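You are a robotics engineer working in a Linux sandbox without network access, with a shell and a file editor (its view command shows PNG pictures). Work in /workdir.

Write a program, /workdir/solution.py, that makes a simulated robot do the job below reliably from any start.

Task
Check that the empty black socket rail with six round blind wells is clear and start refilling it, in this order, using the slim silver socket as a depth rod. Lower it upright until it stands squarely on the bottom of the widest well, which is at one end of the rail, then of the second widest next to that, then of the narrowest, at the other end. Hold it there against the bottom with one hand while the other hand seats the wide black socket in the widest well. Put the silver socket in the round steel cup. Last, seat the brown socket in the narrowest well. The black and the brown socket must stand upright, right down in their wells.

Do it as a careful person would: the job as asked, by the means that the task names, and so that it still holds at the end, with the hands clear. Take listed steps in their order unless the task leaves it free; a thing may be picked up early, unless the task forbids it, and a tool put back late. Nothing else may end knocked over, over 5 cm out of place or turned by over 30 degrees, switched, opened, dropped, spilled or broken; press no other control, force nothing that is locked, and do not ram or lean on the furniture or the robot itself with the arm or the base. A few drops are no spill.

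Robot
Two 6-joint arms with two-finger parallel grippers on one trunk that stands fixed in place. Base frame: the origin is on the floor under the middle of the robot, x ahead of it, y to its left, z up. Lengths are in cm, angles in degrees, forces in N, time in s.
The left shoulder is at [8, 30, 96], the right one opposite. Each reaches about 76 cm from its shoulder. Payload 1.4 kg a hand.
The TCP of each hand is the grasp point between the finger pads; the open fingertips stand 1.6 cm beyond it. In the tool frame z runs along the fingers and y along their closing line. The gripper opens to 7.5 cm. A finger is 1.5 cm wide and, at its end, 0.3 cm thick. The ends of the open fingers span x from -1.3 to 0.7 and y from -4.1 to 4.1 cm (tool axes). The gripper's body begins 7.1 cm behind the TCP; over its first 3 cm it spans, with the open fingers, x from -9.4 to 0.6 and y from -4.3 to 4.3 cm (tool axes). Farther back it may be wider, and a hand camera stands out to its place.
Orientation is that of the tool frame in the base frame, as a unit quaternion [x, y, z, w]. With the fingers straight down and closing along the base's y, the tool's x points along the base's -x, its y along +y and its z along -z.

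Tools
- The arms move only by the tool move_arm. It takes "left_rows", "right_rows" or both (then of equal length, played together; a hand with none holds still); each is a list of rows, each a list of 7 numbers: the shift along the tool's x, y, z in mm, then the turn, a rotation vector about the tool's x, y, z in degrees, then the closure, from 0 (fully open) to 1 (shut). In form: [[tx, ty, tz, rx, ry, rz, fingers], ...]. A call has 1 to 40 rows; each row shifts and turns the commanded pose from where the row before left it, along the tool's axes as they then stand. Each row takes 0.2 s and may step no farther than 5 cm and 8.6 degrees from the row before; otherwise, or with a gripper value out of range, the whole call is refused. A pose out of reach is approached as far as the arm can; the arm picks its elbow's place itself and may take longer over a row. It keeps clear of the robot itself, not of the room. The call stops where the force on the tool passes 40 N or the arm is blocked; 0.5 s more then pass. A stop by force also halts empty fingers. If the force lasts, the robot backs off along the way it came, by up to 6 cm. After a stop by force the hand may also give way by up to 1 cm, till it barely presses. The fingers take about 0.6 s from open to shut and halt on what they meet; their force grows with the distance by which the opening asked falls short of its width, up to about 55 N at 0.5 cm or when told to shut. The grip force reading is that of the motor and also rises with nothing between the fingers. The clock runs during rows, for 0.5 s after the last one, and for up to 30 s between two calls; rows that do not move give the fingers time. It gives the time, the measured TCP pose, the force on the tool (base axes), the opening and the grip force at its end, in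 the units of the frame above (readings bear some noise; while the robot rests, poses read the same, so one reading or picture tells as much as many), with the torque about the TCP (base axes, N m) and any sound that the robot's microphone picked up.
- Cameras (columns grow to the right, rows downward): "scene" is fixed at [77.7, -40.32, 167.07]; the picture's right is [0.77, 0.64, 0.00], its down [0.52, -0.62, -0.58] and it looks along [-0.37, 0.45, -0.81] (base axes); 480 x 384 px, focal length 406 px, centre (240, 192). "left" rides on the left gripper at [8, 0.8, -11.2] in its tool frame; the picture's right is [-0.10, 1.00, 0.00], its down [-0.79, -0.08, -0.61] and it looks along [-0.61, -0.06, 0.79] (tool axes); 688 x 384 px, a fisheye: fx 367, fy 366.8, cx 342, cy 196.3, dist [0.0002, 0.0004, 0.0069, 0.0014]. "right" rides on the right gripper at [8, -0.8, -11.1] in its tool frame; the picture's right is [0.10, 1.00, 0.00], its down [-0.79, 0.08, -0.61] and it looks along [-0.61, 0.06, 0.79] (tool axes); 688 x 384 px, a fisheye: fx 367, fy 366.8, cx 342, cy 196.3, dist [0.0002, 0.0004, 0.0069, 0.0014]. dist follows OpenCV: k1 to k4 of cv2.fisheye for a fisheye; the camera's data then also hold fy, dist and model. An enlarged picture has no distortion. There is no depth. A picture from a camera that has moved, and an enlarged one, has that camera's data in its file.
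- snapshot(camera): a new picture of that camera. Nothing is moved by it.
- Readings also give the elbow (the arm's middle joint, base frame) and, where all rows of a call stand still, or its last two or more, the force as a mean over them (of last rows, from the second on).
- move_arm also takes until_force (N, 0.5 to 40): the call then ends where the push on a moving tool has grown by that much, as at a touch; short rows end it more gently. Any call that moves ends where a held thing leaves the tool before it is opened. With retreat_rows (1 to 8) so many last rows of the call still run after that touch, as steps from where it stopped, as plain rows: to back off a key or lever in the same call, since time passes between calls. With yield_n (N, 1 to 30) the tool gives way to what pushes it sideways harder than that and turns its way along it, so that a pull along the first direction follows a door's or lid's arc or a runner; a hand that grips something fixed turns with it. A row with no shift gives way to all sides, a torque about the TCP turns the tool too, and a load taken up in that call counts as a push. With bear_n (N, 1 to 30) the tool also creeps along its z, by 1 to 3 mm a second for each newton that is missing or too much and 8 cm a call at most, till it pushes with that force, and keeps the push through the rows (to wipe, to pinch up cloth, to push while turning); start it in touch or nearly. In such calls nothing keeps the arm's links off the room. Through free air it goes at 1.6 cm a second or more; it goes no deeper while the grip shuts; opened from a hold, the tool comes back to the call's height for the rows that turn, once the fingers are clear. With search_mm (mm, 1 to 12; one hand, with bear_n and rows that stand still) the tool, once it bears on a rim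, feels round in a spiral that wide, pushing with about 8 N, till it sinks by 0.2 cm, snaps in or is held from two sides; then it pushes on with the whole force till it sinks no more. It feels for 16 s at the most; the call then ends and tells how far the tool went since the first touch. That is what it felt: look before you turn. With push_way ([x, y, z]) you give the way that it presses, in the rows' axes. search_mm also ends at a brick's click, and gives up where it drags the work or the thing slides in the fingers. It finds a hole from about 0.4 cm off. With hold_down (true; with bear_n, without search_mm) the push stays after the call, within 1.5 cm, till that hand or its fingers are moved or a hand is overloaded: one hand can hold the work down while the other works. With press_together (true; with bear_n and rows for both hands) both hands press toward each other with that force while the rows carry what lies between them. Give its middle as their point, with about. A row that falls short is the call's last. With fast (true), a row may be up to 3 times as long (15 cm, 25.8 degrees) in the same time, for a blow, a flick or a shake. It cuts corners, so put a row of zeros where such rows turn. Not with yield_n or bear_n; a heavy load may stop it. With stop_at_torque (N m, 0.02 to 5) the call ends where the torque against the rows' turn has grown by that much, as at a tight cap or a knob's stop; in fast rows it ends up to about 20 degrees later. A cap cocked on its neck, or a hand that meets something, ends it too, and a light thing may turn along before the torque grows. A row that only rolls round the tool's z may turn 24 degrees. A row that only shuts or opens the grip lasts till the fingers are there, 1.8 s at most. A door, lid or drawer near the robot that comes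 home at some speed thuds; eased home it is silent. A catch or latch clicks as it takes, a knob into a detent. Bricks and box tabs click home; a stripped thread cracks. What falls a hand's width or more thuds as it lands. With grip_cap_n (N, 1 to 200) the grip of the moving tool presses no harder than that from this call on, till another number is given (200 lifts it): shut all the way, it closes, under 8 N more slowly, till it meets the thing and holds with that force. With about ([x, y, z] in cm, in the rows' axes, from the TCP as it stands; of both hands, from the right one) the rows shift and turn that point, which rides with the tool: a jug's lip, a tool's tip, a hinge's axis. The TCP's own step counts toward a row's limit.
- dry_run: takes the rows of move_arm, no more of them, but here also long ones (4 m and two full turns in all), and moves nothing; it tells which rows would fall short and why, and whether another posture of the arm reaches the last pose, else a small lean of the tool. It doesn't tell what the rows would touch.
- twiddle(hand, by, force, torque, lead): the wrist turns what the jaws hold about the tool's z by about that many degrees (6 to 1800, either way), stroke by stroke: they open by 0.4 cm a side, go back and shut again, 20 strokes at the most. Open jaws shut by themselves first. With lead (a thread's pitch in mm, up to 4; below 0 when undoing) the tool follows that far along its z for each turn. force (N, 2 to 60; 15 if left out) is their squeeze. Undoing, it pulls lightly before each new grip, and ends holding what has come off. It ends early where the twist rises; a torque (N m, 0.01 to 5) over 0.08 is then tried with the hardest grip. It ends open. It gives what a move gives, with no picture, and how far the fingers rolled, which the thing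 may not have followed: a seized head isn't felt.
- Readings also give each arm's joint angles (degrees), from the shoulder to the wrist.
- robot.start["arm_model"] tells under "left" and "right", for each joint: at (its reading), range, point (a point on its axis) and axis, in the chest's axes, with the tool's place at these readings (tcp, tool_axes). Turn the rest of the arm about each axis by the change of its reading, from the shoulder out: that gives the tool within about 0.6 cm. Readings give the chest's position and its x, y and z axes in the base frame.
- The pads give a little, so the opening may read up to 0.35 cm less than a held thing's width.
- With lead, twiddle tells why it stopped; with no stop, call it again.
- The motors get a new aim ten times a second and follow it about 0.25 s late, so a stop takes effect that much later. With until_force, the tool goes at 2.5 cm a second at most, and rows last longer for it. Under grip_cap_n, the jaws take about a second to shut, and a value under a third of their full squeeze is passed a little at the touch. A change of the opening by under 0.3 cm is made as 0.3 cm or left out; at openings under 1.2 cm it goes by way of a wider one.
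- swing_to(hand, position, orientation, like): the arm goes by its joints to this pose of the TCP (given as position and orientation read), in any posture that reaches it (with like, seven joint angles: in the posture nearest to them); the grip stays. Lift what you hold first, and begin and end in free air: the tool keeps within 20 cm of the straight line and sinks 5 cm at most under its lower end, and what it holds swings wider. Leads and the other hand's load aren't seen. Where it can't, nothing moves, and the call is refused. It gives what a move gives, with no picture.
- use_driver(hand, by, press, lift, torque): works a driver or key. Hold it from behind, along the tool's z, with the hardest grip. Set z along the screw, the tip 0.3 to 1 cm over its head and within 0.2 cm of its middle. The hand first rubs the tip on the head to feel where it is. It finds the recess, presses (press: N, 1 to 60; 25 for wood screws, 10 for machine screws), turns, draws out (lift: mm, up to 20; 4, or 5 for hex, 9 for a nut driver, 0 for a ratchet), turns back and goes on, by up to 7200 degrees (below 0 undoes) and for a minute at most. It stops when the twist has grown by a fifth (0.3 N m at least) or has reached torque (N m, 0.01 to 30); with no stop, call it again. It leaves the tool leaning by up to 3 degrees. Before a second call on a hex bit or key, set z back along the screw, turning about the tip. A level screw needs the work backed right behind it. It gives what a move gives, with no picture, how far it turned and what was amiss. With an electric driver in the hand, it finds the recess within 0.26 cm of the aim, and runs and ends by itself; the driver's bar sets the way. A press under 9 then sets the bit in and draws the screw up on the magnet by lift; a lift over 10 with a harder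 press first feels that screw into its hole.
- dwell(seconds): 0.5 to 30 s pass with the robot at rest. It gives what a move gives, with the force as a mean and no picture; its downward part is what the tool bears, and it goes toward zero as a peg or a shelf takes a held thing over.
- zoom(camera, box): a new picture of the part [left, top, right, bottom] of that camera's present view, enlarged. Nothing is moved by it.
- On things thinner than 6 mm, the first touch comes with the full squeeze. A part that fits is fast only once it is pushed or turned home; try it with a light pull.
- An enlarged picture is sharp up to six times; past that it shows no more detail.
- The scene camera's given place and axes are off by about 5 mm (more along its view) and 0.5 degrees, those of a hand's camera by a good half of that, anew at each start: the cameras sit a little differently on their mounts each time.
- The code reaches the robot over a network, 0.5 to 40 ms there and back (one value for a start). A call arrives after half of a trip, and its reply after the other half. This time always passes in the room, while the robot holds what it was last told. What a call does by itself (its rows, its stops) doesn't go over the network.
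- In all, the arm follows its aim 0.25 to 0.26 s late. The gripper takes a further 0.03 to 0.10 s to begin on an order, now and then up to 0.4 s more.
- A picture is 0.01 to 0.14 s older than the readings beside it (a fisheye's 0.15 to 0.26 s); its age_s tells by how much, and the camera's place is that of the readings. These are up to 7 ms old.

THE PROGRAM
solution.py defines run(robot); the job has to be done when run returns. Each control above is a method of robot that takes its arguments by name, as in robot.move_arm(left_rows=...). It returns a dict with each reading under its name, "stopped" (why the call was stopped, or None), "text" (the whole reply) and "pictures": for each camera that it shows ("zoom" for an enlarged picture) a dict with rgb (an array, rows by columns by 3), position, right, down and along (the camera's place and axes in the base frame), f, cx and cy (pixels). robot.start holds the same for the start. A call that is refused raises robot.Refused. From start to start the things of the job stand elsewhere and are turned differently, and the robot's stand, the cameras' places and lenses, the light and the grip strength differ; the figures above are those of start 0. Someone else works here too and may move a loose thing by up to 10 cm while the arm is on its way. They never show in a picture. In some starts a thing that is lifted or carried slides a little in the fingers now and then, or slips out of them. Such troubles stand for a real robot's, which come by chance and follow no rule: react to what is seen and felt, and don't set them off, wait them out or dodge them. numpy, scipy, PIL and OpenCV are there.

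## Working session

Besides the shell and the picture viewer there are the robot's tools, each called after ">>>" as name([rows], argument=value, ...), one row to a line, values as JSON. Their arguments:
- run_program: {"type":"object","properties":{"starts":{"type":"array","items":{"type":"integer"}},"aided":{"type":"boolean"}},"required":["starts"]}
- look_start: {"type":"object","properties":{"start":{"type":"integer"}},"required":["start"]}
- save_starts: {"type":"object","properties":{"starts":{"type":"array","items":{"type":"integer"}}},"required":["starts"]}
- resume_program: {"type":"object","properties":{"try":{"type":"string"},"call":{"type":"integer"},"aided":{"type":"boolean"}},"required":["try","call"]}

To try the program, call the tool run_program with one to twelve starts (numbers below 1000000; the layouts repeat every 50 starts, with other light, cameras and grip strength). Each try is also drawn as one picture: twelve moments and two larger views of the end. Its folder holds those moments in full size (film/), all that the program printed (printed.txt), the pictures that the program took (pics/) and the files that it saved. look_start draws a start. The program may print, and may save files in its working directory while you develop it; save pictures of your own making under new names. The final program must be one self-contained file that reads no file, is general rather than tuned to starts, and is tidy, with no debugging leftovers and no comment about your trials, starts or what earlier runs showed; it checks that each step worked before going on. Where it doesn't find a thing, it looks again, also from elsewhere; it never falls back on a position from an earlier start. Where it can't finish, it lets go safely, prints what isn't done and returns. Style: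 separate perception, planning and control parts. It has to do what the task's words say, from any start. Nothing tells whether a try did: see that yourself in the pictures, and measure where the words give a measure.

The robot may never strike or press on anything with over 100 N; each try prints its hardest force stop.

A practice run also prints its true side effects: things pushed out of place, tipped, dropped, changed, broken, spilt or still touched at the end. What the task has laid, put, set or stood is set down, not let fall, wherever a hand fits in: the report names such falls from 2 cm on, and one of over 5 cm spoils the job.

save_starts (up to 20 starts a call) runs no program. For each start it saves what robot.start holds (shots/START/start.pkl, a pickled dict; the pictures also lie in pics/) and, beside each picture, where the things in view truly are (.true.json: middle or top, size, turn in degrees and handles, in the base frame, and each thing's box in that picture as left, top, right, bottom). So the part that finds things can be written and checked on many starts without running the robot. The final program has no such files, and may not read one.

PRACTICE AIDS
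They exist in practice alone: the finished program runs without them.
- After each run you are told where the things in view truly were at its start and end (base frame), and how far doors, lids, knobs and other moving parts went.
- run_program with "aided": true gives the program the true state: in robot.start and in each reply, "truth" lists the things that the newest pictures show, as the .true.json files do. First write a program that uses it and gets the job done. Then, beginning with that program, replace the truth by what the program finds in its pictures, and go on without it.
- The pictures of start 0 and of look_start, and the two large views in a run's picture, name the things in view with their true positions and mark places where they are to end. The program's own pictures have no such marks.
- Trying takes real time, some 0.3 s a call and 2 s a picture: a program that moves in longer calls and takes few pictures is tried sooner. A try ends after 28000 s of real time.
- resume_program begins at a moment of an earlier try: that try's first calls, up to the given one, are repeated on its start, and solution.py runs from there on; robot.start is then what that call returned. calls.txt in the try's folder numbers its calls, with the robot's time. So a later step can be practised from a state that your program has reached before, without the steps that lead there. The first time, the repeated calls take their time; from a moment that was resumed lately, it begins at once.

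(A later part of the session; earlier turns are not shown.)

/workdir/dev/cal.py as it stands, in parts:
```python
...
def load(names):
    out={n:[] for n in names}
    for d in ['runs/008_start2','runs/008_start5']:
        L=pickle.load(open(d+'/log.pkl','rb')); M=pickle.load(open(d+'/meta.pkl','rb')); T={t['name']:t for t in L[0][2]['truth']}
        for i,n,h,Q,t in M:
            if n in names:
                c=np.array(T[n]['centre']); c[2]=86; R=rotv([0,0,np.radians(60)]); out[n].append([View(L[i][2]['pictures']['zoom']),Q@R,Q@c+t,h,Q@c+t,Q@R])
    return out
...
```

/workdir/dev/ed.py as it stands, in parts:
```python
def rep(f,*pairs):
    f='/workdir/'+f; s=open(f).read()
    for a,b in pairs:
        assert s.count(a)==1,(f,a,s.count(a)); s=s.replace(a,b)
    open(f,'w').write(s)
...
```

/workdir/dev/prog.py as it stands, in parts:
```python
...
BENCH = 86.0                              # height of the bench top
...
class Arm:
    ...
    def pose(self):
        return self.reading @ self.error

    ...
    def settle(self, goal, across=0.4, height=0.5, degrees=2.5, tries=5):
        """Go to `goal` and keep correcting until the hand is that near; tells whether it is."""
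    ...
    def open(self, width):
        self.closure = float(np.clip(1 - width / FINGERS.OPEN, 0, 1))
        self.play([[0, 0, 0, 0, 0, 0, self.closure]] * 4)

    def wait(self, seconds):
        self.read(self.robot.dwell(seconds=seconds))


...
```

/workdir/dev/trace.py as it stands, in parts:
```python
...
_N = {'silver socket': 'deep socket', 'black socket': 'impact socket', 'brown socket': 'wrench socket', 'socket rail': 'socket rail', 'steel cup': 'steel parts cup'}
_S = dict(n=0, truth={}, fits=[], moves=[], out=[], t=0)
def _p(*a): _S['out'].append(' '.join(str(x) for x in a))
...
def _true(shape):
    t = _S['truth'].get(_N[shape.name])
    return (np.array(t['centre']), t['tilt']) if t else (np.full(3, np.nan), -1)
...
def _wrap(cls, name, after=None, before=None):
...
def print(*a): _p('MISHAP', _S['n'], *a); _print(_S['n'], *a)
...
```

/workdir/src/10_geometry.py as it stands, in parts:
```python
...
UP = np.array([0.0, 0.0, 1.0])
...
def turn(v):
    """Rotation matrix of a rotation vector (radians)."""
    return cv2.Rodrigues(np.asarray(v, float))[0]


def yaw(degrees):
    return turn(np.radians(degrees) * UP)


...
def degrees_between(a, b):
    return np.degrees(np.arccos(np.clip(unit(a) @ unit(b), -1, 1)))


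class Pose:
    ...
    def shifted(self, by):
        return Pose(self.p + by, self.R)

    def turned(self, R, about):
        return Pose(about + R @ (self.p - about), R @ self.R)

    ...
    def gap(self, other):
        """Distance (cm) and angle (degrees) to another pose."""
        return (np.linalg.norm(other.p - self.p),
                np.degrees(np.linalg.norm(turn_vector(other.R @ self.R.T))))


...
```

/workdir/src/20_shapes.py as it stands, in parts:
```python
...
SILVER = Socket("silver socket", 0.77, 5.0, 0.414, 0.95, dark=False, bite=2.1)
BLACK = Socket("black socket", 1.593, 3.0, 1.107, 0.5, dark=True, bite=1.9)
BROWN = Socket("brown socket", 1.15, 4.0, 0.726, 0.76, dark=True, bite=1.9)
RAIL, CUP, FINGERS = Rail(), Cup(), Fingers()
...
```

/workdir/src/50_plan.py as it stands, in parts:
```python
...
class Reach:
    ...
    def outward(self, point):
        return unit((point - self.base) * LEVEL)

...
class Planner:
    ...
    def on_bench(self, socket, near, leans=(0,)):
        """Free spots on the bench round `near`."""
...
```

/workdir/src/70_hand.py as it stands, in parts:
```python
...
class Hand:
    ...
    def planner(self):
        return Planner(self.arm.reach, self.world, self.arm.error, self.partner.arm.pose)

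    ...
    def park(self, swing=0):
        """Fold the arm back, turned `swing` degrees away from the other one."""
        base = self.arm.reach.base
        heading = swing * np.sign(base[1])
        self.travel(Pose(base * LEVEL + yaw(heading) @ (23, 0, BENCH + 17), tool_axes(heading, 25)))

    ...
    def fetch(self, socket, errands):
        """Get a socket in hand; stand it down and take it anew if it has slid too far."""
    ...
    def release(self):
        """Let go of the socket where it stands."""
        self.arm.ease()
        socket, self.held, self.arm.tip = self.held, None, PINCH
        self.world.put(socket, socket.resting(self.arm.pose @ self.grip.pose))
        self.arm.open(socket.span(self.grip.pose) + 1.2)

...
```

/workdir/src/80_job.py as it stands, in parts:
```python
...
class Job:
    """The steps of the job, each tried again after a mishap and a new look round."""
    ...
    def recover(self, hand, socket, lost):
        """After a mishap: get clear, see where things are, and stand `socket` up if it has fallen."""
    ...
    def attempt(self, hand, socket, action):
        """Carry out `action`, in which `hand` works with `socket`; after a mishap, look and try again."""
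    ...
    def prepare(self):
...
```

```bash
cd /workdir && cat src/70_hand.py src/80_job.py
```

```text
# ======================================================================
# Control: what one hand can do
# ======================================================================

class Hand:
    """An arm with its camera, and the socket that it holds."""

    LEANS = (0, -5, -10)     # from which a socket that is let go on the bench still rights itself

    def __init__(self, robot, side, world):
        self.side, self.world = side, world
        self.arm = Arm(robot, side)
        self.camera = HandCamera(robot, side, self.arm.reading)
        self.partner = None              # the other hand
        self.held = self.grip = None     # the socket, and a Belief of it in the tool frame
        self.source = self.toll = None   # where it stood, and the planned cost of carrying it

    @property
    def planner(self):
        return Planner(self.arm.reach, self.world, self.arm.error, self.partner.arm.pose)

    # ----- looking -----

    def view(self, points, margin, subject):
        """A picture of `points`, with all that may hide `subject` marked."""
        tool = self.arm.pose
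        view = self.camera.view(tool, points, margin)
        for part in FINGERS.parts(self.arm.width):
            view.block(tool @ part, 0)
        if self.held and self.held is not subject:
            view.block(tool @ self.grip.pose @ self.held.corners, 0)
        for shape, place in self.world.places.items():
            if shape is not subject and isinstance(shape, Socket):
                view.block(place @ shape.corners)
        return view

    def sight(self, shape, focus=None):
        """Correct the hand's pose by where a thing appears that stands at a known place."""
        place = self.world.places[shape]
        points = place @ shape.corners
        if focus is not None:
            points = place @ shape.tops
            points = points[np.linalg.norm(points - focus, axis=1) < 9]
            points = np.vstack([points, points - 2 * UP])
        radius = min(6.5, 0.6 + 3 * np.sqrt(np.trace(self.arm.cov[:3, :3]) / 3))
        belief = Belief(place, self.arm.cov + spread(0.1, 0.3), self.arm.pose.p)
        floor = BENCH + RAIL.RIM if shape in self.world.seated else -np.inf
        match = locate(self.view(points, radius, shape), shape, belief, radius, floor)
        seen = match.pose
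        if shape is not RAIL:       # a round thing doesn't tell how it is turned
            seen = Pose(seen.p, turn_onto(place.axis, seen.axis) @ place.R)
        pose = place @ seen.inverse() @ self.arm.pose
        if match.score < CONVINCING or not self.arm.may_be_at(pose):
            raise Mishap(f"the {shape.name} is not where it was", shape)
        self.arm.correct(pose, match.cov)

    def survey(self, spot, slant, subject):
        """Go and take a picture of the bench round `spot`; None if the hand has no room there."""
        pose = self.planner.lookout(spot, slant)
        if pose is None:
            return None
        self.travel(pose)
        self.arm.open(FINGERS.OPEN)
        return self.view(spot + circle(11, 1), 3, subject)

    def gripping(self):
        return bool(self.held) and abs(self.arm.width - self.held.span(self.grip.pose) + 0.12) < 0.35

    def feel_grip(self):
        if not self.gripping():
            raise Mishap(f"the {self.held.name} is not in the {self.side} hand")

    def check_grip(self, floor=-np.inf):
        """See how the socket sits in the fingers now."""
        self.feel_grip()
        tool, frame = self.arm.pose, np.kron(np.eye(2), self.arm.pose.R)
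        expected = tool @ self.grip.pose
        view = self.view(expected @ self.held.corners, 1.2, self.held)
        crept, slid = (locate(view, self.held, Belief(
            expected, frame @ (self.grip.cov + more) @ frame.T, tool @ PINCH), radius, floor)
            for more, radius in ((spread(0.02, 0.3), 0.3), (spread((0.4, 0.05, 0.4), (1, 9, 1)), 1.5)))
        match = slid if slid.merit > crept.merit + 0.04 else crept
        if match.score > 0.7 * CONVINCING:
            self.grip = Belief(tool.inverse() @ match.pose, frame.T @ match.cov @ frame, PINCH)
            self.arm.tip = self.grip.pose.p

    def stands_in(self, well):
        """Look whether the held socket is upright on the bottom of a well."""
        self.arm.wait(1.5)
        self.check_grip(BENCH + RAIL.RIM)
        self.sight(RAIL, self.world.bottom(well))
        place = self.arm.pose @ self.grip.pose
        off = place.p - self.world.bottom(well)
        return np.hypot(*off[:2]) < 1.2 and abs(off[2]) < 0.3 and place.lean < 3.5

    def look_into(self, well, socket):
        """Look for a socket in a well; tells whether it is there, and whether upright and right down."""
        seat = Pose(self.world.bottom(well))
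        self.sight(RAIL, seat.p)
        view, play = self.view(seat @ socket.corners, 1.8, socket), RAIL.WELLS[well][1] - socket.radius
        down, askew = (
            locate(view, socket, Belief(pose, spread((play, play, 0.4), (lean, lean, 0.1)), pose.p),
                   1.0, BENCH + RAIL.RIM) for pose, lean in ((seat, 3), (seat.shifted(1.2 * UP), 7)))
        match = askew if askew.score > down.score + 0.1 else down
        off, there = match.pose.p - seat.p, match.score > CONVINCING
        return there, there and np.hypot(*off[:2]) < play + 0.3 and abs(off[2]) < 0.22 and match.pose.lean < 4

    def look_in_rail(self, socket):
        """If a socket has left the hand above the rail, see whether it stands in a well there."""
        self.world.seated.pop(socket, None)
        for well in self.world.wells_round(socket):
            if self.look_into(well, socket)[0]:
                return self.world.seat(socket, well)

    # ----- moving -----

    def withdraw(self, height=ABOVE_ALL):
        """Go up until the fingers, or the foot of what they hold, are so high over the bench."""
        start = self.arm.pose
        wanting = BENCH + height - (start @ self.arm.tip)[2]
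        if wanting > 0.4:
            for rise in (min(wanting, 3.5), wanting):
                self.arm.settle(standoff(start, rise), across=0.6, height=0.5, degrees=4)

    def travel(self, goal):
        """Go to `goal`, or to above it if things ask for that; a socket is carried low."""
        first = last = ABOVE_ALL
        if self.held:
            first, last = self.planner.ramp(self.held, self.grip.pose, self.arm.pose, goal)
        self.withdraw(first)
        wanting = BENCH + last - (goal @ self.arm.tip)[2]
        self.arm.settle(goal.shifted(max(0, wanting) * UP), across=1.0, height=1.0, degrees=5)

    def park(self, swing=0):
        """Fold the arm back, turned `swing` degrees away from the other one."""
        base = self.arm.reach.base
        heading = swing * np.sign(base[1])
        self.travel(Pose(base * LEVEL + yaw(heading) @ (23, 0, BENCH + 17), tool_axes(heading, 25)))

    def get_ready(self):
        """Come up from the pose at the start, park, and check the camera against the open fingers."""
        self.arm.settle(Pose(self.arm.pose.p * LEVEL + (BENCH + 11) * UP, tool_axes(0, 20)), 1.0, 1.0, 5)
        self.park()
        self.camera.check_mount()

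    def back_off(self):
        """Come up clear of things after a mishap, with or without the socket."""
        self.arm.wait(1.0)
        if self.held and not self.gripping():
            self.release()
        self.withdraw(self.planner.headway(self.held, self.grip.pose, self.arm.pose) if self.held else ABOVE_ALL)
        self.arm.mistrust()

    def give_up(self):
        """Stand down what the hand holds, in a free spot or else where it is, and get clear."""
        with suppress(Mishap):
            self.back_off()
            if self.held:
                self.set_aside()
        with suppress(Mishap):
            if self.held:
                self.let_down()
            self.park()

    # ----- handling -----

    def pick(self, socket, plan):
        """Go to a socket by eye, close the fingers on it and lift it; `plan` gives the grasp."""
        place, grasp = self.world.places[socket], plan()
        if grasp is None:
            raise Mishap(f"the {self.side} hand has no way to take the {socket.name}")
        self.arm.cov = self.arm.cov + spread((1, 1, 0.3), 0.5)
        self.travel(standoff(grasp, 9))
        if not self.camera.checked:
            self.arm.open(FINGERS.OPEN)
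            self.camera.check_mount()
        self.sight(socket)
        grasp = plan() or grasp
        self.arm.open(socket.span(grasp.inverse() @ place) + PLAY)
        for height in (5, 2.9):
            self.arm.settle(standoff(grasp, height), across=0.25)
            self.sight(socket)
        for height in (0.8, 0, 0):
            self.arm.settle(standoff(grasp, height), across=0.12, height=0.25, degrees=1.5)
            self.sight(socket)
        if np.linalg.norm(self.arm.miss(grasp)[0]) > 0.6:
            raise Mishap(f"the {self.side} hand did not get round the {socket.name}")
        self.held, self.source, self.toll = socket, self.world.take(socket).p, 0.0
        self.grip = Belief(self.arm.pose.inverse() @ place, spread(0.15, 2.5), PINCH)
        self.arm.open(0)
        self.grip = self.grip._replace(pose=self.arm.pose.inverse() @ place)
        self.arm.tip = self.grip.pose.p
        self.feel_grip()
        self.arm.rise(2.2)
        self.check_grip()
        return grasp.inverse() @ place

    def take(self, socket, errands):
        """Take up a socket in a way that suits the berths in `errands`."""
        grip = self.pick(socket, lambda: self.planner.grasp(socket, self.world.places[socket], errands)[1])
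        self.toll = self.planner.toll(socket, grip, errands)

    def fingertip(self):
        """Height of the fingertips over the foot of the held socket."""
        return (self.grip.pose.inverse() @ FINGERTIP)[2]

    def fetch(self, socket, errands):
        """Get a socket in hand; stand it down and take it anew if it has slid too far."""
        for _ in range(3):
            if self.held:
                toll = self.planner.toll(socket, self.grip.pose, errands)
                if socket.height - self.fingertip() > 1.0 and toll < 1.3 * self.toll + 0.7:
                    return
                self.set_aside()
            self.take(socket, errands)

    def approach(self, berths, landmark, rim):
        """Bring the held socket over the best of `berths`, to just above height `rim`."""
        _, berth, slant = self.planner.delivery(self.held, self.grip.pose, berths)
        if berth is None:
            raise Mishap(f"the {self.side} hand can't bring the {self.held.name} to its place")

        def goal(height):
            """The tool pose with the socket's foot at this height over the bench."""
            pose = self.planner.holding(self.grip.pose, berth, slant)
            return standoff(pose, BENCH + height - berth.foot[2])

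        def look():
            self.check_grip()
            if landmark:
                self.sight(landmark, berth.foot if landmark is RAIL else None)

        if landmark or np.hypot(*self.arm.miss(goal(0))[0][:2]) > 1.5:
            self.arm.cov = self.arm.cov + spread((0.7, 0.7, 0.2), 0.5)
            self.travel(goal(rim + 2.2))
            look()
        self.arm.settle(goal(rim + 2.2), across=0.25)
        look()
        return berth, goal

    def lower_into(self, well, press, lean=0):
        """Lower the held socket into a well until it, or the fingers, bear on the rail."""
        socket = self.held
        berth, goal = self.approach(self.planner.in_well(well, lean), RAIL, RAIL.RIM)
        room = RAIL.WELLS[well][1] - socket.radius
        outward = self.arm.reach.outward(berth.foot)
        depth = RAIL.RIM - RAIL.FLOOR
        for nudge in (-0.15, -0.15, -0.3, 0, -0.2, 0.15):      # a hand splays outward as it presses
            for _ in range(3):
                above = goal(RAIL.RIM + 0.9).shifted(nudge * outward)
                self.arm.settle(above, across=max(0.07, 0.35 * room), height=0.45, degrees=1.3)
                self.check_grip()
                self.sight(RAIL, berth.foot)
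                shift, swing = self.arm.miss(goal(RAIL.RIM + 0.9).shifted(nudge * outward))
                if np.hypot(*shift[:2]) < max(0.12, 0.5 * room) and np.degrees(np.linalg.norm(swing)) < 2:
                    break
            if np.hypot(*shift[:2]) > room + 0.5:
                raise Mishap(f"the {self.side} hand can't bring the {socket.name} over the well")
            bottom = goal(RAIL.FLOOR).shifted(nudge * outward)
            if self.arm.sink(bottom, 1.0, depth, depth - 0.6) < depth - 0.6:
                touch = max(0, depth - self.fingertip())
                if self.arm.sink(bottom, press, touch) > touch + 0.45:
                    raise Mishap(f"the {socket.name} sticks in the well")
                return self.feel_grip()
            self.arm.rise(1.5)
        raise Mishap(f"the {socket.name} does not go into the well")

    def release(self):
        """Let go of the socket where it stands."""
        self.arm.ease()
        socket, self.held, self.arm.tip = self.held, None, PINCH
        self.world.put(socket, socket.resting(self.arm.pose @ self.grip.pose))
        self.arm.open(socket.span(self.grip.pose) + 1.2)

    def let_down(self):
        """Lower the socket, just as it is held, until it bears on something, and let go."""
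        pose = self.arm.pose
        lowest = (pose @ self.grip.pose @ self.held.corners)[:, 2].min()
        self.arm.sink(pose.shifted((BENCH - lowest) * UP), 0.7, 0.8, -2.5)
        self.release()

    def sound(self, well, press):
        """Stand the silver socket on the bottom of a well and stay there, pressing on it."""
        self.lower_into(well, press, lean=-self.arm.NOD)     # the hand tips back as it presses
        if not self.stands_in(well):
            raise Mishap("the silver socket does not stand squarely on the bottom of the well")

    def seat(self, well):
        """Put the held socket down in a well."""
        socket = self.held
        self.lower_into(well, 0.5)
        self.release()
        self.world.seat(socket, well)
        self.arm.rise(3.5)
        if not self.look_into(well, socket)[1]:
            raise Mishap(f"the {socket.name} does not stand right down in its well")

    def stand(self, berths):
        """Stand the held socket on the bench."""
        socket = self.held
        goal = self.approach(berths, None, 0)[1]
        if self.arm.sink(goal(0), 0.7, 0.3, -2.5) > 1.2:
            raise Mishap(f"something is in the way of the {socket.name}")
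        self.feel_grip()
        self.release()
        self.arm.rise(3)
        self.sight(socket)

    def set_aside(self):
        """Stand the held socket in a free spot; if it isn't held for that, lay it down."""
        berths = self.planner.on_bench(self.held, self.source, self.LEANS)
        if self.planner.toll(self.held, self.grip.pose, [berths]) < np.inf:
            return self.stand(berths)
        self.let_down()
        raise Mishap(f"the {self.side} hand had to lay its socket down")

    def stand_up(self, socket):
        """Stand a fallen socket up, or else lay it so that this becomes possible."""
        place = self.world.places[socket]
        errands = [self.planner.on_bench(socket, place.p, self.LEANS)]
        if self.planner.grasp(socket, place, errands)[0] < 8:
            self.take(socket, errands)
            self.withdraw()
            return self.set_aside()
        poses = self.planner.shunt(socket, place)
        self.pick(socket, lambda: poses and poses[0])
        self.travel(poses[1])
        self.let_down()

    def put_in_cup(self):
        berth, goal = self.approach(self.planner.in_cup(), CUP, CUP.RIM)
        self.arm.settle(goal(CUP.RIM + 0.5), across=0.2)
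        self.sight(CUP)
        self.arm.settle(goal(berth.foot[2] - BENCH + 1.5), across=0.2)
        self.arm.sink(goal(berth.foot[2] - BENCH), 0.7, 0.2, 0.1 if berth.drop else -1.5)
        self.feel_grip()
        off = self.arm.pose @ self.arm.tip - berth.foot
        if np.hypot(*off[:2]) > 1.2 or off[2] > 1.2:
            raise Mishap("the silver socket does not get down into the cup")
        self.release()


# ======================================================================
# The job
# ======================================================================

class Job:
    """The steps of the job, each tried again after a mishap and a new look round."""

    TRIES = 6

    def __init__(self, robot):
        self.robot, self.world = robot, World()
        left, right = self.hands = [Hand(robot, side, self.world) for side in ("left", "right")]
        left.partner, right.partner = right, left
        self.filler, self.holder = left, right
        self.loose = [RAIL, CUP, BLACK, BROWN, SILVER]      # things that have to be kept track of
        self.to_do = [("find the things", self.prepare),
                      ("sound the widest well", lambda: self.sound(WIDEST)),
                      ("sound the second widest well", lambda: self.sound(SECOND)),
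                      ("sound the narrowest well", self.sound_narrowest),
                      ("seat the black socket while the silver one is held down", self.seat_black),
                      ("put the silver socket in the cup", self.put_away),
                      ("seat the brown socket", self.seat_brown)]

    # ----- looking round -----

    def lookouts(self, hand, shape):
        """Pictures by a hand's camera: of where a thing was last, then of the hand's side of the bench."""
        side = hand.arm.reach.base[1]
        spots = [((x, share * side, BENCH), 0) for x, share in ((46, 0.5), (62, 0.5), (52, 0), (66, -0.2))]
        if shape in self.world.places:
            spots = [(self.world.places[shape].p, slant) for slant in (0, 30, -30)] + spots
        for spot, slant in spots:
            view = hand.survey(np.array(spot), slant, shape)
            if view:
                yield view, HAND_DOUBT, [shape]

    def viewpoints(self, hands, missing, scene):
        """Ever new pictures for as long as things are `missing`, and what to look for in each."""
        yield scene, SCENE_DOUBT, self.loose
        for hand in hands:
            if hand.held:
                hand.set_aside()
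            for shape in list(missing):
                for lookout in self.lookouts(hand, shape):
                    yield lookout
                    if shape not in missing:
                        break
            hand.park()
        for swing in (0, 50):
            for hand in hands:
                hand.park(swing)
            yield scene_view(self.robot), SCENE_DOUBT, self.loose

    def look_round(self, hands, needed, scene, handled=None):
        """Find the loose things anew, first in the picture `scene`, until those `needed` are seen."""
        settled = [hand.held for hand in self.hands] + list(self.world.seated)
        missing = [shape for shape in self.loose if shape in needed and shape not in settled]
        for view, doubt, shapes in self.viewpoints(hands, missing, scene):
            for shape in shapes:
                place = None if shape in settled else find(view, shape, doubt, shape is handled)
                if place:
                    self.world.put(shape, place)
                    missing[:] = [other for other in missing if other is not shape]
            if not missing:
                return
        raise Mishap("not to be seen: " + ", ".join(shape.name for shape in missing), *missing)

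    def recover(self, hand, socket, lost):
        """After a mishap: get clear, see where things are, and stand `socket` up if it has fallen."""
        hand.back_off()
        if socket in self.loose and RAIL not in lost:
            hand.look_in_rail(socket)
        for _ in range(5):
            self.look_round([hand], lost + [socket], scene_view(self.robot), socket)
            if not self.world.places.get(socket, Pose()).lying:
                return
            hand.park()
            hand.stand_up(socket)
            hand.park()
        raise Mishap(f"the {socket.name} can't be stood up")

    def attempt(self, hand, socket, action):
        """Carry out `action`, in which `hand` works with `socket`; after a mishap, look and try again."""
        lost = None
        for left in reversed(range(self.TRIES)):
            try:
                if lost is not None:
                    self.recover(hand, socket, lost)
                return action()
            except Mishap as mishap:
                print(f"Mishap: {mishap}.")
                lost = mishap.lost
                if not left:
                    raise

    # ----- steps -----

    def prepare(self):
        for hand in self.hands:
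            self.attempt(hand, None, hand.get_ready)
        scene = scene_view(self.robot)
        self.look_round(self.hands, self.loose, scene)
        for shape, place in self.world.places.items():
            scene.block(place @ shape.corners, 0)
        self.world.clutter = clutter(scene)
        self.world.front = min(place.p[0] for place in self.world.places.values())
        if self.world.bottom(WIDEST)[1] < self.world.bottom(NARROWEST)[1]:
            self.holder, self.filler = self.hands
        self.attempt(self.holder, None, self.holder.park)

    def sound(self, well):
        hand = self.filler

        def action():
            hand.fetch(SILVER, [hand.planner.in_well(WIDEST), hand.planner.in_well(SECOND)])
            hand.sound(well, 0.7)
        self.attempt(hand, SILVER, action)

    def holder_errands(self):
        return [self.holder.planner.in_well(NARROWEST), self.holder.planner.in_cup()]

    def hand_over(self):
        """Stand the silver socket where the other hand can take it."""
        def cost(foot):
            return min(20, self.holder.planner.grasp(SILVER, Pose(foot), self.holder_errands())[0])

        hand = self.filler
        if hand.held or cost(self.world.places[SILVER].p) == 20:
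            hand.fetch(SILVER, [])
            berths = hand.planner.on_bench(SILVER, hand.source * (1, 0.5, 1))[:6]
            hand.stand([berth._replace(cost=berth.cost + cost(berth.foot)) for berth in berths])
        hand.park()

    def hold(self):
        """See to it that the silver socket is held against the bottom of the narrowest well."""
        hand = self.holder
        if not (hand.arm.load.any() and hand.stands_in(NARROWEST)):
            hand.fetch(SILVER, self.holder_errands())
            hand.sound(NARROWEST, 1.7)

    def sound_narrowest(self):
        self.attempt(self.filler, SILVER, self.hand_over)
        self.attempt(self.holder, SILVER, self.hold)

    def seat(self, hand, socket, well, beforehand=None):
        def action():
            if self.world.seated.get(socket) == well and hand.look_into(well, socket)[1]:
                return
            hand.fetch(socket, [hand.planner.in_well(well)])
            if beforehand:
                beforehand()
            hand.seat(well)
        self.attempt(hand, socket, action)
        self.loose.remove(socket)
        self.attempt(hand, None, hand.park)

    def seat_black(self):
        self.seat(self.filler, BLACK, WIDEST, lambda: self.attempt(self.holder, SILVER, self.hold))

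    def put_away(self):
        hand = self.holder

        def action():
            hand.fetch(SILVER, [hand.planner.in_cup()])
            hand.put_in_cup()
        self.attempt(hand, SILVER, action)
        self.loose.remove(SILVER)

    def seat_brown(self):
        self.seat(self.holder, BROWN, NARROWEST)

    def work(self):
        while self.to_do:
            self.to_do[0][1]()
            del self.to_do[0]


def run(robot):
    job = Job(robot)
    try:
        job.work()
    except (Mishap, robot.Refused, np.linalg.LinAlgError) as failure:
        for hand in job.hands:
            hand.give_up()
        print(f"Gave up ({failure}). Not done: " + "; ".join(name for name, _ in job.to_do) + ".")
```

```bash
cd /workdir && ls dev && cat dev/build.sh && cat dev/trace.py && cat dev/x20.py && cat dev/sum.sh && cat dev/ed.py
```

```text
P.pkl
a.png
alias.py
b.png
build.sh
bundle.py
cal.py
cal2.py
cal3.py
cal4.py
cm.pkl
core.py
e1.py
e2.py
e3.py
e4.py
e5.py
e6.py
ed.py
errs.py
explib.py
fit0.py
kin.py
lay.py
lean.py
m0.png
m12.png
m24.png
m36.png
mk.sh
mont.py
mv.py
mv2.py
mv3.py
prog.py
railmove.py
shapes_cal.py
slides.py
sum.sh
t_lying.py
t_plan.py
tab.py
tl.py
trace.py
trav.py
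v1.py
v10.py
v11.py
v12.py
v13.py
v2.py
v3.py
v4.py
v5.py
v6.py
v7.py
v8.py
v9.py
x1.py
x20.py
#!/bin/bash
cd /workdir; cat src/*.py > dev/prog.py
if [ "$1" = final ]; then cp dev/prog.py solution.py; else cat dev/prog.py dev/trace.py $1 > solution.py; fi
python3 -c "import ast;ast.parse(open('solution.py').read())" && wc -l dev/prog.py


# ---------------- development tracing (not part of the final program) ----------------
import pickle as _pk, traceback as _tb
np.set_printoptions(suppress=True, precision=2, linewidth=200)
_N = {'silver socket': 'deep socket', 'black socket': 'impact socket', 'brown socket': 'wrench socket', 'socket rail': 'socket rail', 'steel cup': 'steel parts cup'}
_S = dict(n=0, truth={}, fits=[], moves=[], out=[], t=0)
def _p(*a): _S['out'].append(' '.join(str(x) for x in a))
class _Rob:
    def __init__(s, r): s._r = r; s.start = r.start; s.Refused = r.Refused; s._t(r.start)
    def _t(s, o):
        for t in o.get('truth') or []: _S['truth'][t['name']] = t
    def __getattr__(s, name):
        def f(**kw):
            o = getattr(s._r, name)(**kw); _S['n'] += 1; s._t(o); _S['t'] = o.get('time', _S['t'])
            if name != 'zoom': _S['moves'].append((_S['n'], name, kw, {k: v for k, v in o.items() if k not in ('pictures', 'text', 'truth')}))
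            if o.get('stopped') or 'thud' in o.get('text', ''): _p('  !!', _S['n'], o.get('stopped'), o['text'][-200:] if 'thud' in o['text'] else '')
            return o
        return f
def _true(shape):
    t = _S['truth'].get(_N[shape.name])
    return (np.array(t['centre']), t['tilt']) if t else (np.full(3, np.nan), -1)
def _rel(s):
    tr = _S['truth'].get('socket rail')
    if not tr: return None
    return Pose(np.array(tr['centre']) - 1.1 * UP, yaw(tr['yaw'] + 180)).inverse() @ _true(s)[0] - s.height / 2 * UP
_loc = locate
def locate(view, shape, belief, radius, floor=-np.inf):
    m = _loc(view, shape, belief, radius, floor); _S['m'] = m; _S.setdefault('ms', []).append(m); _S['v'] = view; _S['b'] = (belief, radius, floor); return m
def _keep(kind, hand, shape, pose):
    v = _S['v']; b, r, fl = _S['b']
    _S['fits'].append(dict(n=_S['n'], kind=kind, side=hand.side, shape=getattr(shape, 'name', 'fingers'), cam=(v.pose.p, v.pose.R), f=v.f, c=v.centre + .5, jpg=cv2.imencode('.png', v.rgb)[1],
        blocked=cv2.imencode('.png', np.clip(v.blocked_beyond * 4, 0, 255).astype(np.uint8))[1], belief=(b.pose.p, b.pose.R, b.cov, b.pivot), radius=r, floor=fl, pose=(pose.p, pose.R), truth=dict(_S['truth'])))
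def _wrap(cls, name, after=None, before=None):
    g = getattr(cls, name)
    def f(self, *a, **k):
        pre = before(self, *a, **k) if before else None
        r = 'EXC'
        try: r = g(self, *a, **k); return r
        finally:
            if after: after(self, pre, r, *a, **k)
    setattr(cls, name, f)
def _sight(h, pre, r, shape, *a):
    m = _S['m']; _keep('sight', h, shape, m.pose); d = h.arm.pose
    _p(f'  {_S["n"]:3d} sight {h.side[0]} {shape.name[:6]} sc {m.score:.2f} sh {m.share:.2f} ppc {_S["v"].pixels_per_cm(m.pose.p):3.0f} tipz {(d @ h.arm.tip)[2]:.2f} d', d.p - pre.p, np.degrees(turn_vector(d.R @ pre.R.T)).round(1), 'err', d.p - h.arm.reading.p, np.degrees(turn_vector(h.arm.error.R)).round(1), 'FAIL' if r == 'EXC' else '')
_wrap(Hand, 'sight', _sight, lambda h, *a: h.arm.pose)
def _grip(h, pre, r, *a, **k):
    if r == 'EXC': return
    a_, b_ = _S['ms'][-2:]; g = h.grip.pose; s = h.arm.pose @ g; _keep('grip', h, h.held, s); c, t = _true(h.held); e = s @ (h.held.height / 2 * UP) - c
    if RAIL in h.world.places:
        rel = h.world.places[RAIL]; tr = _S['truth']['socket rail']; Tr = Pose(np.array(tr['centre']) - 1.1 * UP, yaw(tr['yaw'] + 180)); e = Tr @ rel.inverse() @ s @ (h.held.height / 2 * UP) - c
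    o = h.arm.reach.outward(s.p); e = np.array([e @ o, e @ np.cross(UP, o), e[2]])
    _p(f'  {_S["n"]:3d} grip  {h.side[0]} {h.held.name[:6]} sc {a_.score:.2f}/{b_.score:.2f} mer {a_.merit:.2f}/{b_.merit:.2f} sh {a_.share:.2f} w {h.arm.width} foot', g.p, 'd', g.p - pre.p, f'{degrees_between(g.axis, pre.axis):.1f} lean {s.lean:.1f} true {t} est-true', e)
_wrap(Hand, 'check_grip', _grip, lambda h, *a, **k: h.grip.pose)
_wrap(HandCamera, 'check_mount', lambda c, pre, r: (_keep('mount', c, FINGERS, _S['m'].pose), _p('  mount', c.side, f'{_S["m"].score:.2f}', _S['m'].pose.p)))
_wrap(Arm, 'settle', lambda a, pre, r, goal, *x, **k: _p(f'  {_S["n"]:3d} settle {a.side[0]} {_S["n"] - pre} calls {r}', a.miss(goal)[0], f'{np.degrees(np.linalg.norm(a.miss(goal)[1])):.1f}') if r is not True or _S['n'] - pre > 3 else 0, lambda *a, **k: _S['n'])
_wrap(Arm, 'sink', lambda a, pre, r, goal, *x: _p(f'  {_S["n"]:3d} sink {a.side[0]} {_S["n"] - pre} calls load',a.load[:3],'miss', a.miss(goal)[0], f'{np.degrees(np.linalg.norm(a.miss(goal)[1])):.1f}'), lambda *a, **k: _S['n'])
_wrap(Planner, 'grasp', lambda p, pre, r, s, *a: _p('  plan', s.name, a[0].p, r if r == 'EXC' or r[1] is None else f'cost {r[0]:.2f} tilt {degrees_between(r[1].axis, -UP):.0f} slant {np.degrees(np.arctan2(*r[1].axis[1::-1])) - p.reach.bearing(r[1].p):.0f} bite {86 + s.height - (r[1] @ FINGERTIP)[2]:.1f}'))
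for _m in ('take', 'sound', 'seat', 'stand', 'put_in_cup'):
    def _end(h, pre, r, *a, _m=_m, **k):
        s = h.held or pre or SILVER
        if _S['truth'] and r != 'EXC': h.arm.robot.zoom(camera='scene', box=[0, 0, 480, 384])
        _p(f'{_S["n"]:3d} END {_m} {h.side} t={_S["t"]}', s.name, *_true(s), 'rel', _rel(s), 'silver', _rel(SILVER), _true(SILVER)[1], 'EXC' if r == 'EXC' else '')
    _wrap(Hand, _m, _end, lambda h, *a, **k: h.held)
def _seat(h, pre, r, well, s):
    if r == 'EXC': return
    m, k = _S['ms'][-2:]; _keep('seat', h, s, m.pose); _p(f'  {_S["n"]:3d} seat? {s.name} sc {m.score:.2f}/{k.score:.2f} sh {m.share:.2f} lean {m.pose.lean:.1f}', m.pose.p - h.world.bottom(well), [bool(x) for x in r])
_wrap(Hand, 'look_into', _seat)
_wrap(Planner, 'ramp', lambda h, pre, r, *g: _p(f'  {_S["n"]:3d} ramp', np.array(r)))
_print = print
def print(*a): _p('MISHAP', _S['n'], *a); _print(_S['n'], *a)
_fnd = find
def find(view, shape, *a, **k):
    _S['ms'] = []; r = _fnd(view, shape, *a, **k); ms = sorted(_S['ms'], key=lambda m: -m.merit)
    other = [m for m in ms if np.linalg.norm(m.pose.p - ms[0].pose.p) > 2.5 or (shape is RAIL and m.pose.gap(ms[0].pose)[1] > 30)]
    _p(f'  {_S["n"]:3d} find', shape.name, r.p if r else None, 'true', _true(shape)[0], f'sc {ms[0].score:.2f} sh {ms[0].share:.2f}' if ms else '', f'next {other[0].score:.2f}' if other else '')
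    if _S.get('lastv') is not view: _S['lastv'] = view; _S['fits'].append(dict(n=_S['n'], kind='survey', cam=(view.pose.p, view.pose.R), f=view.f, c=view.centre + .5, jpg=cv2.imencode('.png', view.rgb)[1], truth=dict(_S['truth'])))
    return r
_run = run
def run(robot):
    try: _run(_Rob(robot))
    except Exception: _p(_tb.format_exc()); print(_tb.format_exc()[-300:])
    open('trace.txt', 'w').write('\n'.join(_S['out']) + '\n'); _pk.dump(dict(fits=_S['fits'], moves=_S['moves']), open('trace.pkl', 'wb'))

def _sink2(self, goal, press, touch, lowest, gain):
    outward = self.reach.outward(goal.p)
    shift, swing = self.miss(goal); log = []
    while -shift[2] > lowest and -self.load[2] < press + 1.3 * (-shift[2] > touch + 0.45):
        step = np.r_[0.8 * shift * LEVEL - self.STEP * UP, 0.5 * swing]
        if self.load[2] and -shift[2] < touch + 0.1:
            step = step * (gain, gain, 1, gain, gain, gain)
        self.push(step[:3], step[3:])
        before, (shift, swing) = shift[2], self.miss(goal)
        step[2] += max(0, shift[2] - before)
        self.load = self.load + step if step[2] < -0.55 * self.STEP else np.zeros(6)
        log.append((-shift @ outward, -shift[2] - touch))
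    return -shift[2], log
def _trial(self, well, goal, berth, nudge, gain):
    socket = self.held
    room = RAIL.WELLS[well][1] - socket.radius
    outward = self.arm.reach.outward(berth.foot); depth = RAIL.RIM - RAIL.FLOOR
    for _ in range(3):
        above = goal(RAIL.RIM + 0.9).shifted(nudge * outward)
        self.arm.settle(above, across=max(0.07, 0.35 * room), height=0.45, degrees=1.3)
        self.check_grip()
        self.sight(RAIL, berth.foot)
        shift, swing = self.arm.miss(goal(RAIL.RIM + 0.9).shifted(nudge * outward))
        if np.hypot(*shift[:2]) < max(0.12, 0.5 * room) and np.degrees(np.linalg.norm(swing)) < 2:
            break
    r0 = _true(RAIL)[0]
    z, log = _sink2(self.arm, goal(RAIL.FLOOR).shifted(nudge * outward), 1.0 if gain == 1 else 1.3, depth, depth - 0.6, gain)
    self.arm.rise(2.0)
    _p('TRIAL', socket.name[:5], nudge, gain, int(z < depth - 0.6), ' '.join(f'{a + nudge:.2f}/{b:.2f}' for a, b in log))
def _run(robot):
    job = Job(robot); job.prepare()
    for hand, socket, well in ((job.filler, BLACK, WIDEST), (job.holder, BROWN, NARROWEST)):
        def action():
            hand.fetch(socket, [hand.planner.in_well(well)])
            hand.approach(hand.planner.in_well(well), RAIL, RAIL.RIM)
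        job.attempt(hand, socket, action)
        berth, goal = hand.approach(hand.planner.in_well(well), RAIL, RAIL.RIM)
        for rep in range(2 if socket is BLACK else 1):
            for nudge in (0.1, 0, -0.1, -0.2, -0.3):
                for gain in (1, 0):
                    _trial(hand, well, goal, berth, nudge, gain)
                    hand.arm.settle(goal(RAIL.RIM + 2.2), across=0.25)
        hand.set_aside(); hand.park()
#!/bin/bash
# short summary of runs
for r in "$@"; do echo "== $r"; grep -E "MISHAP|!!|FAIL|EXC|Error|END (sound|seat|put)" $r/trace.txt | sed -E 's/ (silver|black|brown) socket \[[^]]*\]//; s/  +/ /g' | cut -c1-150; done
def rep(f,*pairs):
    f='/workdir/'+f; s=open(f).read()
    for a,b in pairs:
        assert s.count(a)==1,(f,a,s.count(a)); s=s.replace(a,b)
    open(f,'w').write(s)
def between(f,a,b,new):
    f='/workdir/'+f; s=open(f).read(); i=s.index(a); j=s.index(b,i); open(f,'w').write(s[:i]+new+s[j:])
```

```bash
cd /workdir && python3 - <<'E'
import sys; sys.path.insert(0,'dev')
from ed import *
rep('dev/trace.py',("_wrap(Planner, 'grasp', lambda p, pre, r, s, *a: _p(","_wrap(Planner, 'shunt', lambda p, pre, r, *a: (_S.update(quiet=0), _p('  shunt', None if r is None or r == 'EXC' else (r[0].p, r[1].p, f'turn {r[0].gap(r[1])[1]:.0f} tilt {degrees_between(r[0].axis, -UP):.0f}'))), lambda *a: _S.update(quiet=1))\n_wrap(Planner, 'grasp', lambda p, pre, r, s, *a: _S.get('quiet') or _p("),
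("for _m in ('take', 'sound', 'seat', 'stand', 'put_in_cup'):","for _m in ('pick', 'sound', 'seat', 'stand', 'put_in_cup', 'let_down'):"),
("r.p if r else None, 'true', _true(shape)[0],","(r @ (getattr(shape, 'height', 0) / 2 * UP), r.axis) if r else None, 'true', *_true(shape), _S['truth'].get(_N[shape.name], {}).get('yaw'),"))
E
cat > dev/x22.py <<'E'


def _topple(job, hand, socket, rng):
    def action():
        hand.fetch(socket, [hand.planner.on_bench(socket, job.world.places[socket].p if socket in job.world.places else hand.source, (0,))])
    job.attempt(hand, socket, action)
    place = hand.arm.pose @ hand.grip.pose
    out = hand.arm.reach.outward(place.p)
    ax = yaw(rng.choice([-90, 90, 180, -135, 135])) @ np.cross(UP, -out) * -1
    ang = {SILVER: 22, BROWN: 42, BLACK: 58}[socket]
    goal = hand.arm.pose.turned(turn(np.radians(ang) * ax), place.p)
    goal = goal.shifted((BENCH + socket.radius * 0.8 + 0.5 - place.p[2]) * UP)
    with suppress(Mishap):
        hand.arm.settle(goal.shifted(2 * UP), 1, 1, 6, 2)
        hand.arm.settle(goal, 1, 0.4, 6, 2)
    hand.release(); hand.arm.open(7.5); hand.arm.wait(2)
    hand.arm.robot.zoom(camera='scene', box=[0, 0, 480, 384])
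    _p('TOPPLED', socket.name, _S['truth'].get(_N[socket.name]))
def _run(robot):
    job = Job(robot); job.prepare()
    rng = np.random.default_rng(int(abs(job.world.places[RAIL].p[0]) * 1000))
    for hand, socket in ((job.filler, SILVER), (job.holder, BROWN), (job.filler, BLACK)):
        try:
            _topple(job, hand, socket, rng)
        except Mishap as m:
            print('topple failed', m); continue
        for k in range(3):
            try:
                job.recover(hand, socket, []); break
            except Mishap as m:
                print('recover:', m)
        hand.park()
        hand.arm.robot.zoom(camera='scene', box=[0, 0, 480, 384])
        _p('RESULT', socket.name, *_true(socket)); print('RESULT', socket.name, *_true(socket))
E
dev/build.sh dev/x22.py; python3 -c "
import json;print(json.load(open('/workdir/shots/0/pics/000_scene.true.json')))" 2>/dev/null | cut -c1-900; ls shots/0 shots/0/pics | head
```

```text
1490 dev/prog.py
{'time_s': 0.0, 'things': [{'name': 'deep socket', 'centre': [46.3, 3.2, 88.5], 'size': [1.5, 1.5, 5.0], 'yaw': -65.0, 'tilt': 0, 'foot_top_z': [86.0, 91.0], 'box': [250, 194, 257, 211]}, {'name': '21 mm well of the 14 to 21 mm rail', 'top': [62.0, 6.9, 86.4], 'size': [3.5, 3.5], 'yaw': -120.0}, {'name': '19 mm well of the 14 to 21 mm rail', 'top': [60.2, 3.8, 86.4], 'size': [3.2, 3.2], 'yaw': -120.0}, {'name': '14 mm well of the 14 to 21 mm rail', 'top': [53.8, -7.3, 86.4], 'size': [2.6, 2.6], 'yaw': -120.0}, {'name': 'impact socket', 'centre': [52.3, 23.8, 87.5], 'size': [3.2, 3.0, 3.0], 'yaw': 153.0, 'tilt': 0, 'foot_top_z': [86.0, 89.0], 'box': [314, 157, 329, 174]}, {'name': 'steel parts cup', 'centre': [68.9, -20.3, 88.5], 'size': [10.0, 10.0, 5.0], 'yaw': 89.0, 'tilt': 0, 'foot_top_z': [86.0, 91.0], 'box':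 [244, 314, 299, 375]}, {'name': 'wrench socket', 'centre': [43.5, -3.1, 88.
shots/0:
pics
start.pkl

shots/0/pics:
000_left.json
000_left.png
000_left.true.json
000_right.json
000_right.png
```

>>> run_program(starts=[0,2,3], aided=true)

```text
start 0: the program ran to its end; ended at 856 s after 503 calls; force stops 1, the hardest at 51 N; side effects: grinder wire shield was changed; picture: runs/022_start0/film.png
truly, at the start (base frame, cm): deep socket middle [46.3, 3.2, 88.5], turned -65.0 degrees; 21 mm well of the 14 to 21 mm rail top [62.0, 6.9, 86.4], turned -120.0 degrees; 19 mm well of the 14 to 21 mm rail top [60.2, 3.8, 86.4], turned -120.0 degrees; 14 mm well of the 14 to 21 mm rail top [53.8, -7.3, 86.4], turned -120.0 degrees; impact socket middle [52.3, 23.8, 87.5], turned 153.0 degrees; steel parts cup middle [68.9, -20.3, 88.5], turned 89.0 degrees; wrench socket middle [43.5, -3.1, 88.0], turned 81.0 degrees; angle iron middle [39.5, -36.3, 87.5], turned -90.0 degrees; box of staples middle [41.5, 36.0, 87.7], turned -80.0 degrees; wire wheel eye shield middle [43.4, 44.5, 107.3], turned to -0.0 degrees (shut 0.0, open 70.0); wire wheel middle [53.0, 44.5, 98.5], turned to 0.0 degrees (shut 0.0, open 360.0); tape measure middle [53.9, -46.8, 89.5], turned -50.0 degrees; grinder switch middle [46.1, 56.0, 89.6], turned to -0.0 degrees (shut 0.0, open 50.0); socket rail middle [58.0, 0.0, 87.1], turned -120.0 degrees; grinding wheel eye shield middle [43.4, 67.5, 107.3], turned to -0.0 degrees (shut 0.0, open 70.0); grinding wheel middle [53.0, 67.5, 98.5], turned to 0.0 degrees (shut 0.0, open 360.0)
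truly, at the end (base frame, cm): deep socket middle [47.4, 14.3, 88.5], turned 142.0 degrees; 21 mm well of the 14 to 21 mm rail top [62.0, 6.9, 86.4], turned -120.0 degrees; 19 mm well of the 14 to 21 mm rail top [60.2, 3.8, 86.4], turned -120.0 degrees; 14 mm well of the 14 to 21 mm rail top [53.8, -7.3, 86.4], turned -120.0 degrees; impact socket middle [49.8, 22.6, 87.5], turned 6.0 degrees; steel parts cup middle [68.9, -20.3, 88.5], turned 89.0 degrees; wrench socket middle [41.5, -5.7, 87.1], turned -61.0 degrees; wire wheel eye shield middle [42.7, 44.5, 109.5], turned to 30.5 degrees (shut 0.0, open 70.0); angle iron middle [39.5, -36.3, 87.5], turned -90.0 degrees; box of staples middle [41.5, 35.9, 87.7], turned -80.0 degrees; wire wheel middle [53.0, 44.5, 98.5], turned to 0.0 degrees (shut 0.0, open 360.0); tape measure middle [53.9, -46.8, 89.5], turned -50.0 degrees; grinder switch middle [46.1, 56.0, 89.6], turned to -0.0 degrees (shut 0.0, open 50.0); grinding wheel eye shield middle [43.4, 67.5, 107.3], turned to -0.0 degrees (shut 0.0, open 70.0); grinding wheel middle [53.0, 67.5, 98.5], turned to 0.0 degrees (shut 0.0, open 360.0); socket rail middle [58.0, 0.0, 87.1], turned -120.0 degrees
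truly, parts that move: wire wheel eye shield turns from 0 (shut) to 70 (open) degrees: -0 at the start, -0 to 30.5 on the way, 30.5 at the end; wire wheel turns from 0 (shut) to 360 (open) degrees: 0 at the start, 0 to 0 on the way, 0 at the end; grinder switch turns from 0 (shut) to 50 (open) degrees: -0 at the start, -0 to -0 on the way, -0 at the end; grinding wheel eye shield turns from 0 (shut) to 70 (open) degrees: -0 at the start, -0 to -0 on the way, -0 at the end; grinding wheel turns from 0 (shut) to 360 (open) degrees: 0 at the start, 0 to 0 on the way, 0 at the end
231 RESULT silver socket [47.4 14.3 88.5] 0
282 recover: the brown socket is not where it was
306 recover: the brown socket is not where it was
343 recover: the brown socket is not where it was
348 RESULT brown socket [41.5 -5.7 87.1] 90
403 recover: the left arm stopped: stopped in row 4 (left hand): the held thing left the tool; the commanded pose is now the measured one
484 recover: the left arm stopped: stopped in row 4 (left hand): the arm was blocked (forearm on something outside); the commanded pose is now the measured one
500 recover: the left arm stopped: stopped in row 11 (left hand): the arm was blocked (forearm on something outside); the commanded pose is now the measured one
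503 RESULT black socket [49.8 22.6 87.5] 90

start 2: the program ran to its end; ended at 909 s after 514 calls; force stops 0; side effects: rail i s8 on the floor; chest rail s21 is still touched; picture: runs/022_start2/film.png
truly, at the start (base frame, cm): deep socket middle [39.6, 3.5, 88.5], turned 10.0 degrees; 21 mm well of the 14 to 21 mm rail top [62.0, 11.9, 86.4], turned -120.0 degrees; 19 mm well of the 14 to 21 mm rail top [60.2, 8.8, 86.4], turned -120.0 degrees; 14 mm well of the 14 to 21 mm rail top [53.8, -2.3, 86.4], turned -120.0 degrees; impact socket middle [55.7, 25.1, 87.5], turned 59.0 degrees; steel parts cup middle [52.9, -28.5, 88.5], turned -79.0 degrees; wrench socket middle [42.4, -2.7, 88.0], turned 6.0 degrees; angle iron middle [39.5, -31.3, 87.5], turned -90.0 degrees; box of staples middle [41.5, 41.0, 87.7], turned -80.0 degrees; wire wheel middle [53.0, 49.5, 98.5], turned to 0.0 degrees (shut 0.0, open 360.0); tape measure middle [53.9, -41.8, 89.5], turned -50.0 degrees; wire wheel eye shield middle [43.4, 49.5, 107.3], turned to -0.0 degrees (shut 0.0, open 70.0); socket rail middle [58.0, 5.0, 87.1], turned -120.0 degrees; grinder switch middle [46.1, 61.0, 89.6], turned to -0.0 degrees (shut 0.0, open 50.0); bench grinder cord middle [80.1, 41.2, 90.0]
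truly, at the end (base frame, cm): deep socket middle [-32.6, 41.8, 2.5], turned -161.0 degrees; 21 mm well of the 14 to 21 mm rail top [62.0, 11.9, 86.4], turned -120.0 degrees; 19 mm well of the 14 to 21 mm rail top [60.2, 8.8, 86.4], turned -120.0 degrees; 14 mm well of the 14 to 21 mm rail top [53.8, -2.3, 86.4], turned -120.0 degrees; impact socket middle [29.3, 30.1, 101.1], turned -124.0 degrees; steel parts cup middle [52.9, -28.5, 88.5], turned -79.0 degrees; wrench socket middle [43.2, -2.5, 88.0], turned 130.0 degrees; angle iron middle [39.5, -31.3, 87.5], turned -90.0 degrees; box of staples middle [41.5, 41.0, 87.7], turned -80.0 degrees; wire wheel eye shield middle [43.4, 49.5, 107.3], turned to -0.0 degrees (shut 0.0, open 70.0); tape measure middle [53.9, -41.8, 89.5], turned -50.0 degrees; wire wheel middle [53.0, 49.5, 98.5], turned to 0.0 degrees (shut 0.0, open 360.0); grinder switch middle [46.1, 61.0, 89.6], turned to -0.0 degrees (shut 0.0, open 50.0); socket rail middle [58.0, 5.0, 87.1], turned -120.0 degrees
truly, parts that move: wire wheel turns from 0 (shut) to 360 (open) degrees: 0 at the start, 0 to 0 on the way, 0 at the end; wire wheel eye shield turns from 0 (shut) to 70 (open) degrees: -0 at the start, -0 to -0 on the way, -0 at the end; grinder switch turns from 0 (shut) to 50 (open) degrees: -0 at the start, -0 to -0 on the way, -0 at the end; grinding wheel eye shield turns from 0 (shut) to 70 (open) degrees: -0 at the start, -0 to -0 on the way, -0 at the end; grinding wheel turns from 0 (shut) to 360 (open) degrees: 0 at the start, 0 to 0 on the way, 0 at the end
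20 Mishap: the silver socket is not where it was.
77 recover: the left hand has no way to take the silver socket
94 recover: the left hand has no way to take the silver socket
142 recover: not to be seen: silver socket
144 RESULT silver socket [-32.6  41.8   2.5] 180
268 recover: the right hand did not get round the brown socket
354 RESULT brown socket [43.2 -2.5 88. ] 0
492 recover: something is in the way of the black socket
514 RESULT black socket [ 29.3  30.1 101.1] 157

start 3: the program ran to its end; ended at 750 s after 429 calls; force stops 0; side effects: none; picture: runs/022_start3/film.png
truly, at the start (base frame, cm): deep socket middle [41.9, -1.5, 88.5], turned 161.0 degrees; 21 mm well of the 14 to 21 mm rail top [62.0, 1.9, 86.4], turned -120.0 degrees; 19 mm well of the 14 to 21 mm rail top [60.2, -1.2, 86.4], turned -120.0 degrees; 14 mm well of the 14 to 21 mm rail top [53.8, -12.3, 86.4], turned -120.0 degrees; impact socket middle [39.1, 3.1, 87.5], turned -121.0 degrees; steel parts cup middle [54.6, -34.6, 88.5], turned 76.0 degrees; wrench socket middle [55.4, -22.2, 88.0], turned -141.0 degrees; box of staples middle [41.5, 31.0, 87.7], turned -80.0 degrees; angle iron middle [39.5, -41.3, 87.5], turned -90.0 degrees; grinder switch middle [46.1, 51.0, 89.6], turned to -0.0 degrees (shut 0.0, open 50.0); wire wheel middle [53.0, 39.5, 98.5], turned to 0.0 degrees (shut 0.0, open 360.0); tape measure middle [53.9, -51.8, 89.5], turned -50.0 degrees; socket rail middle [58.0, -5.0, 87.1], turned -120.0 degrees; grinding wheel middle [53.0, 62.5, 98.5], turned to 0.0 degrees (shut 0.0, open 360.0)
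truly, at the end (base frame, cm): deep socket middle [42.2, -5.6, 88.5], turned 147.0 degrees; 21 mm well of the 14 to 21 mm rail top [62.0, 1.9, 86.4], turned -120.0 degrees; 19 mm well of the 14 to 21 mm rail top [60.2, -1.2, 86.4], turned -120.0 degrees; 14 mm well of the 14 to 21 mm rail top [53.8, -12.3, 86.4], turned -120.0 degrees; impact socket middle [44.3, 3.3, 87.5], turned -83.0 degrees; steel parts cup middle [54.6, -34.6, 88.5], turned 76.0 degrees; wrench socket middle [43.0, -24.0, 87.1], turned 176.0 degrees; wire wheel eye shield middle [43.4, 39.5, 107.3], turned to -0.0 degrees (shut 0.0, open 70.0); box of staples middle [41.5, 31.0, 87.7], turned -80.0 degrees; angle iron middle [39.5, -41.3, 87.5], turned -90.0 degrees; wire wheel middle [53.0, 39.5, 98.5], turned to 0.0 degrees (shut 0.0, open 360.0); grinder switch middle [46.1, 51.0, 89.6], turned to -0.0 degrees (shut 0.0, open 50.0); tape measure middle [53.9, -51.8, 89.5], turned -50.0 degrees; socket rail middle [58.0, -5.0, 87.1], turned -120.0 degrees; grinding wheel middle [53.0, 62.5, 98.5], turned to 0.0 degrees (shut 0.0, open 360.0)
truly, parts that move: grinder switch turns from 0 (shut) to 50 (open) degrees: -0 at the start, -0 to -0 on the way, -0 at the end; wire wheel turns from 0 (shut) to 360 (open) degrees: 0 at the start, 0 to 0 on the way, 0 at the end; grinding wheel turns from 0 (shut) to 360 (open) degrees: 0 at the start, 0 to 0 on the way, 0 at the end; wire wheel eye shield turns from 0 (shut) to 70 (open) degrees: -0 at the start, -0 to -0 on the way, -0 at the end
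63 recover: the left hand has no way to take the silver socket
104 recover: the left hand did not get round the silver socket
226 RESULT silver socket [42.2 -5.6 88.5] 0
326 recover: the brown socket is not where it was
344 recover: the brown socket is not where it was
359 recover: the brown socket is not where it was
361 RESULT brown socket [ 43.  -24.   87.1] 90
404 recover: the left hand has no way to take the black socket
416 recover: the left hand has no way to take the black socket
428 recover: the left hand has no way to take the black socket
429 RESULT black socket [44.3  3.3 87.5] 90
```

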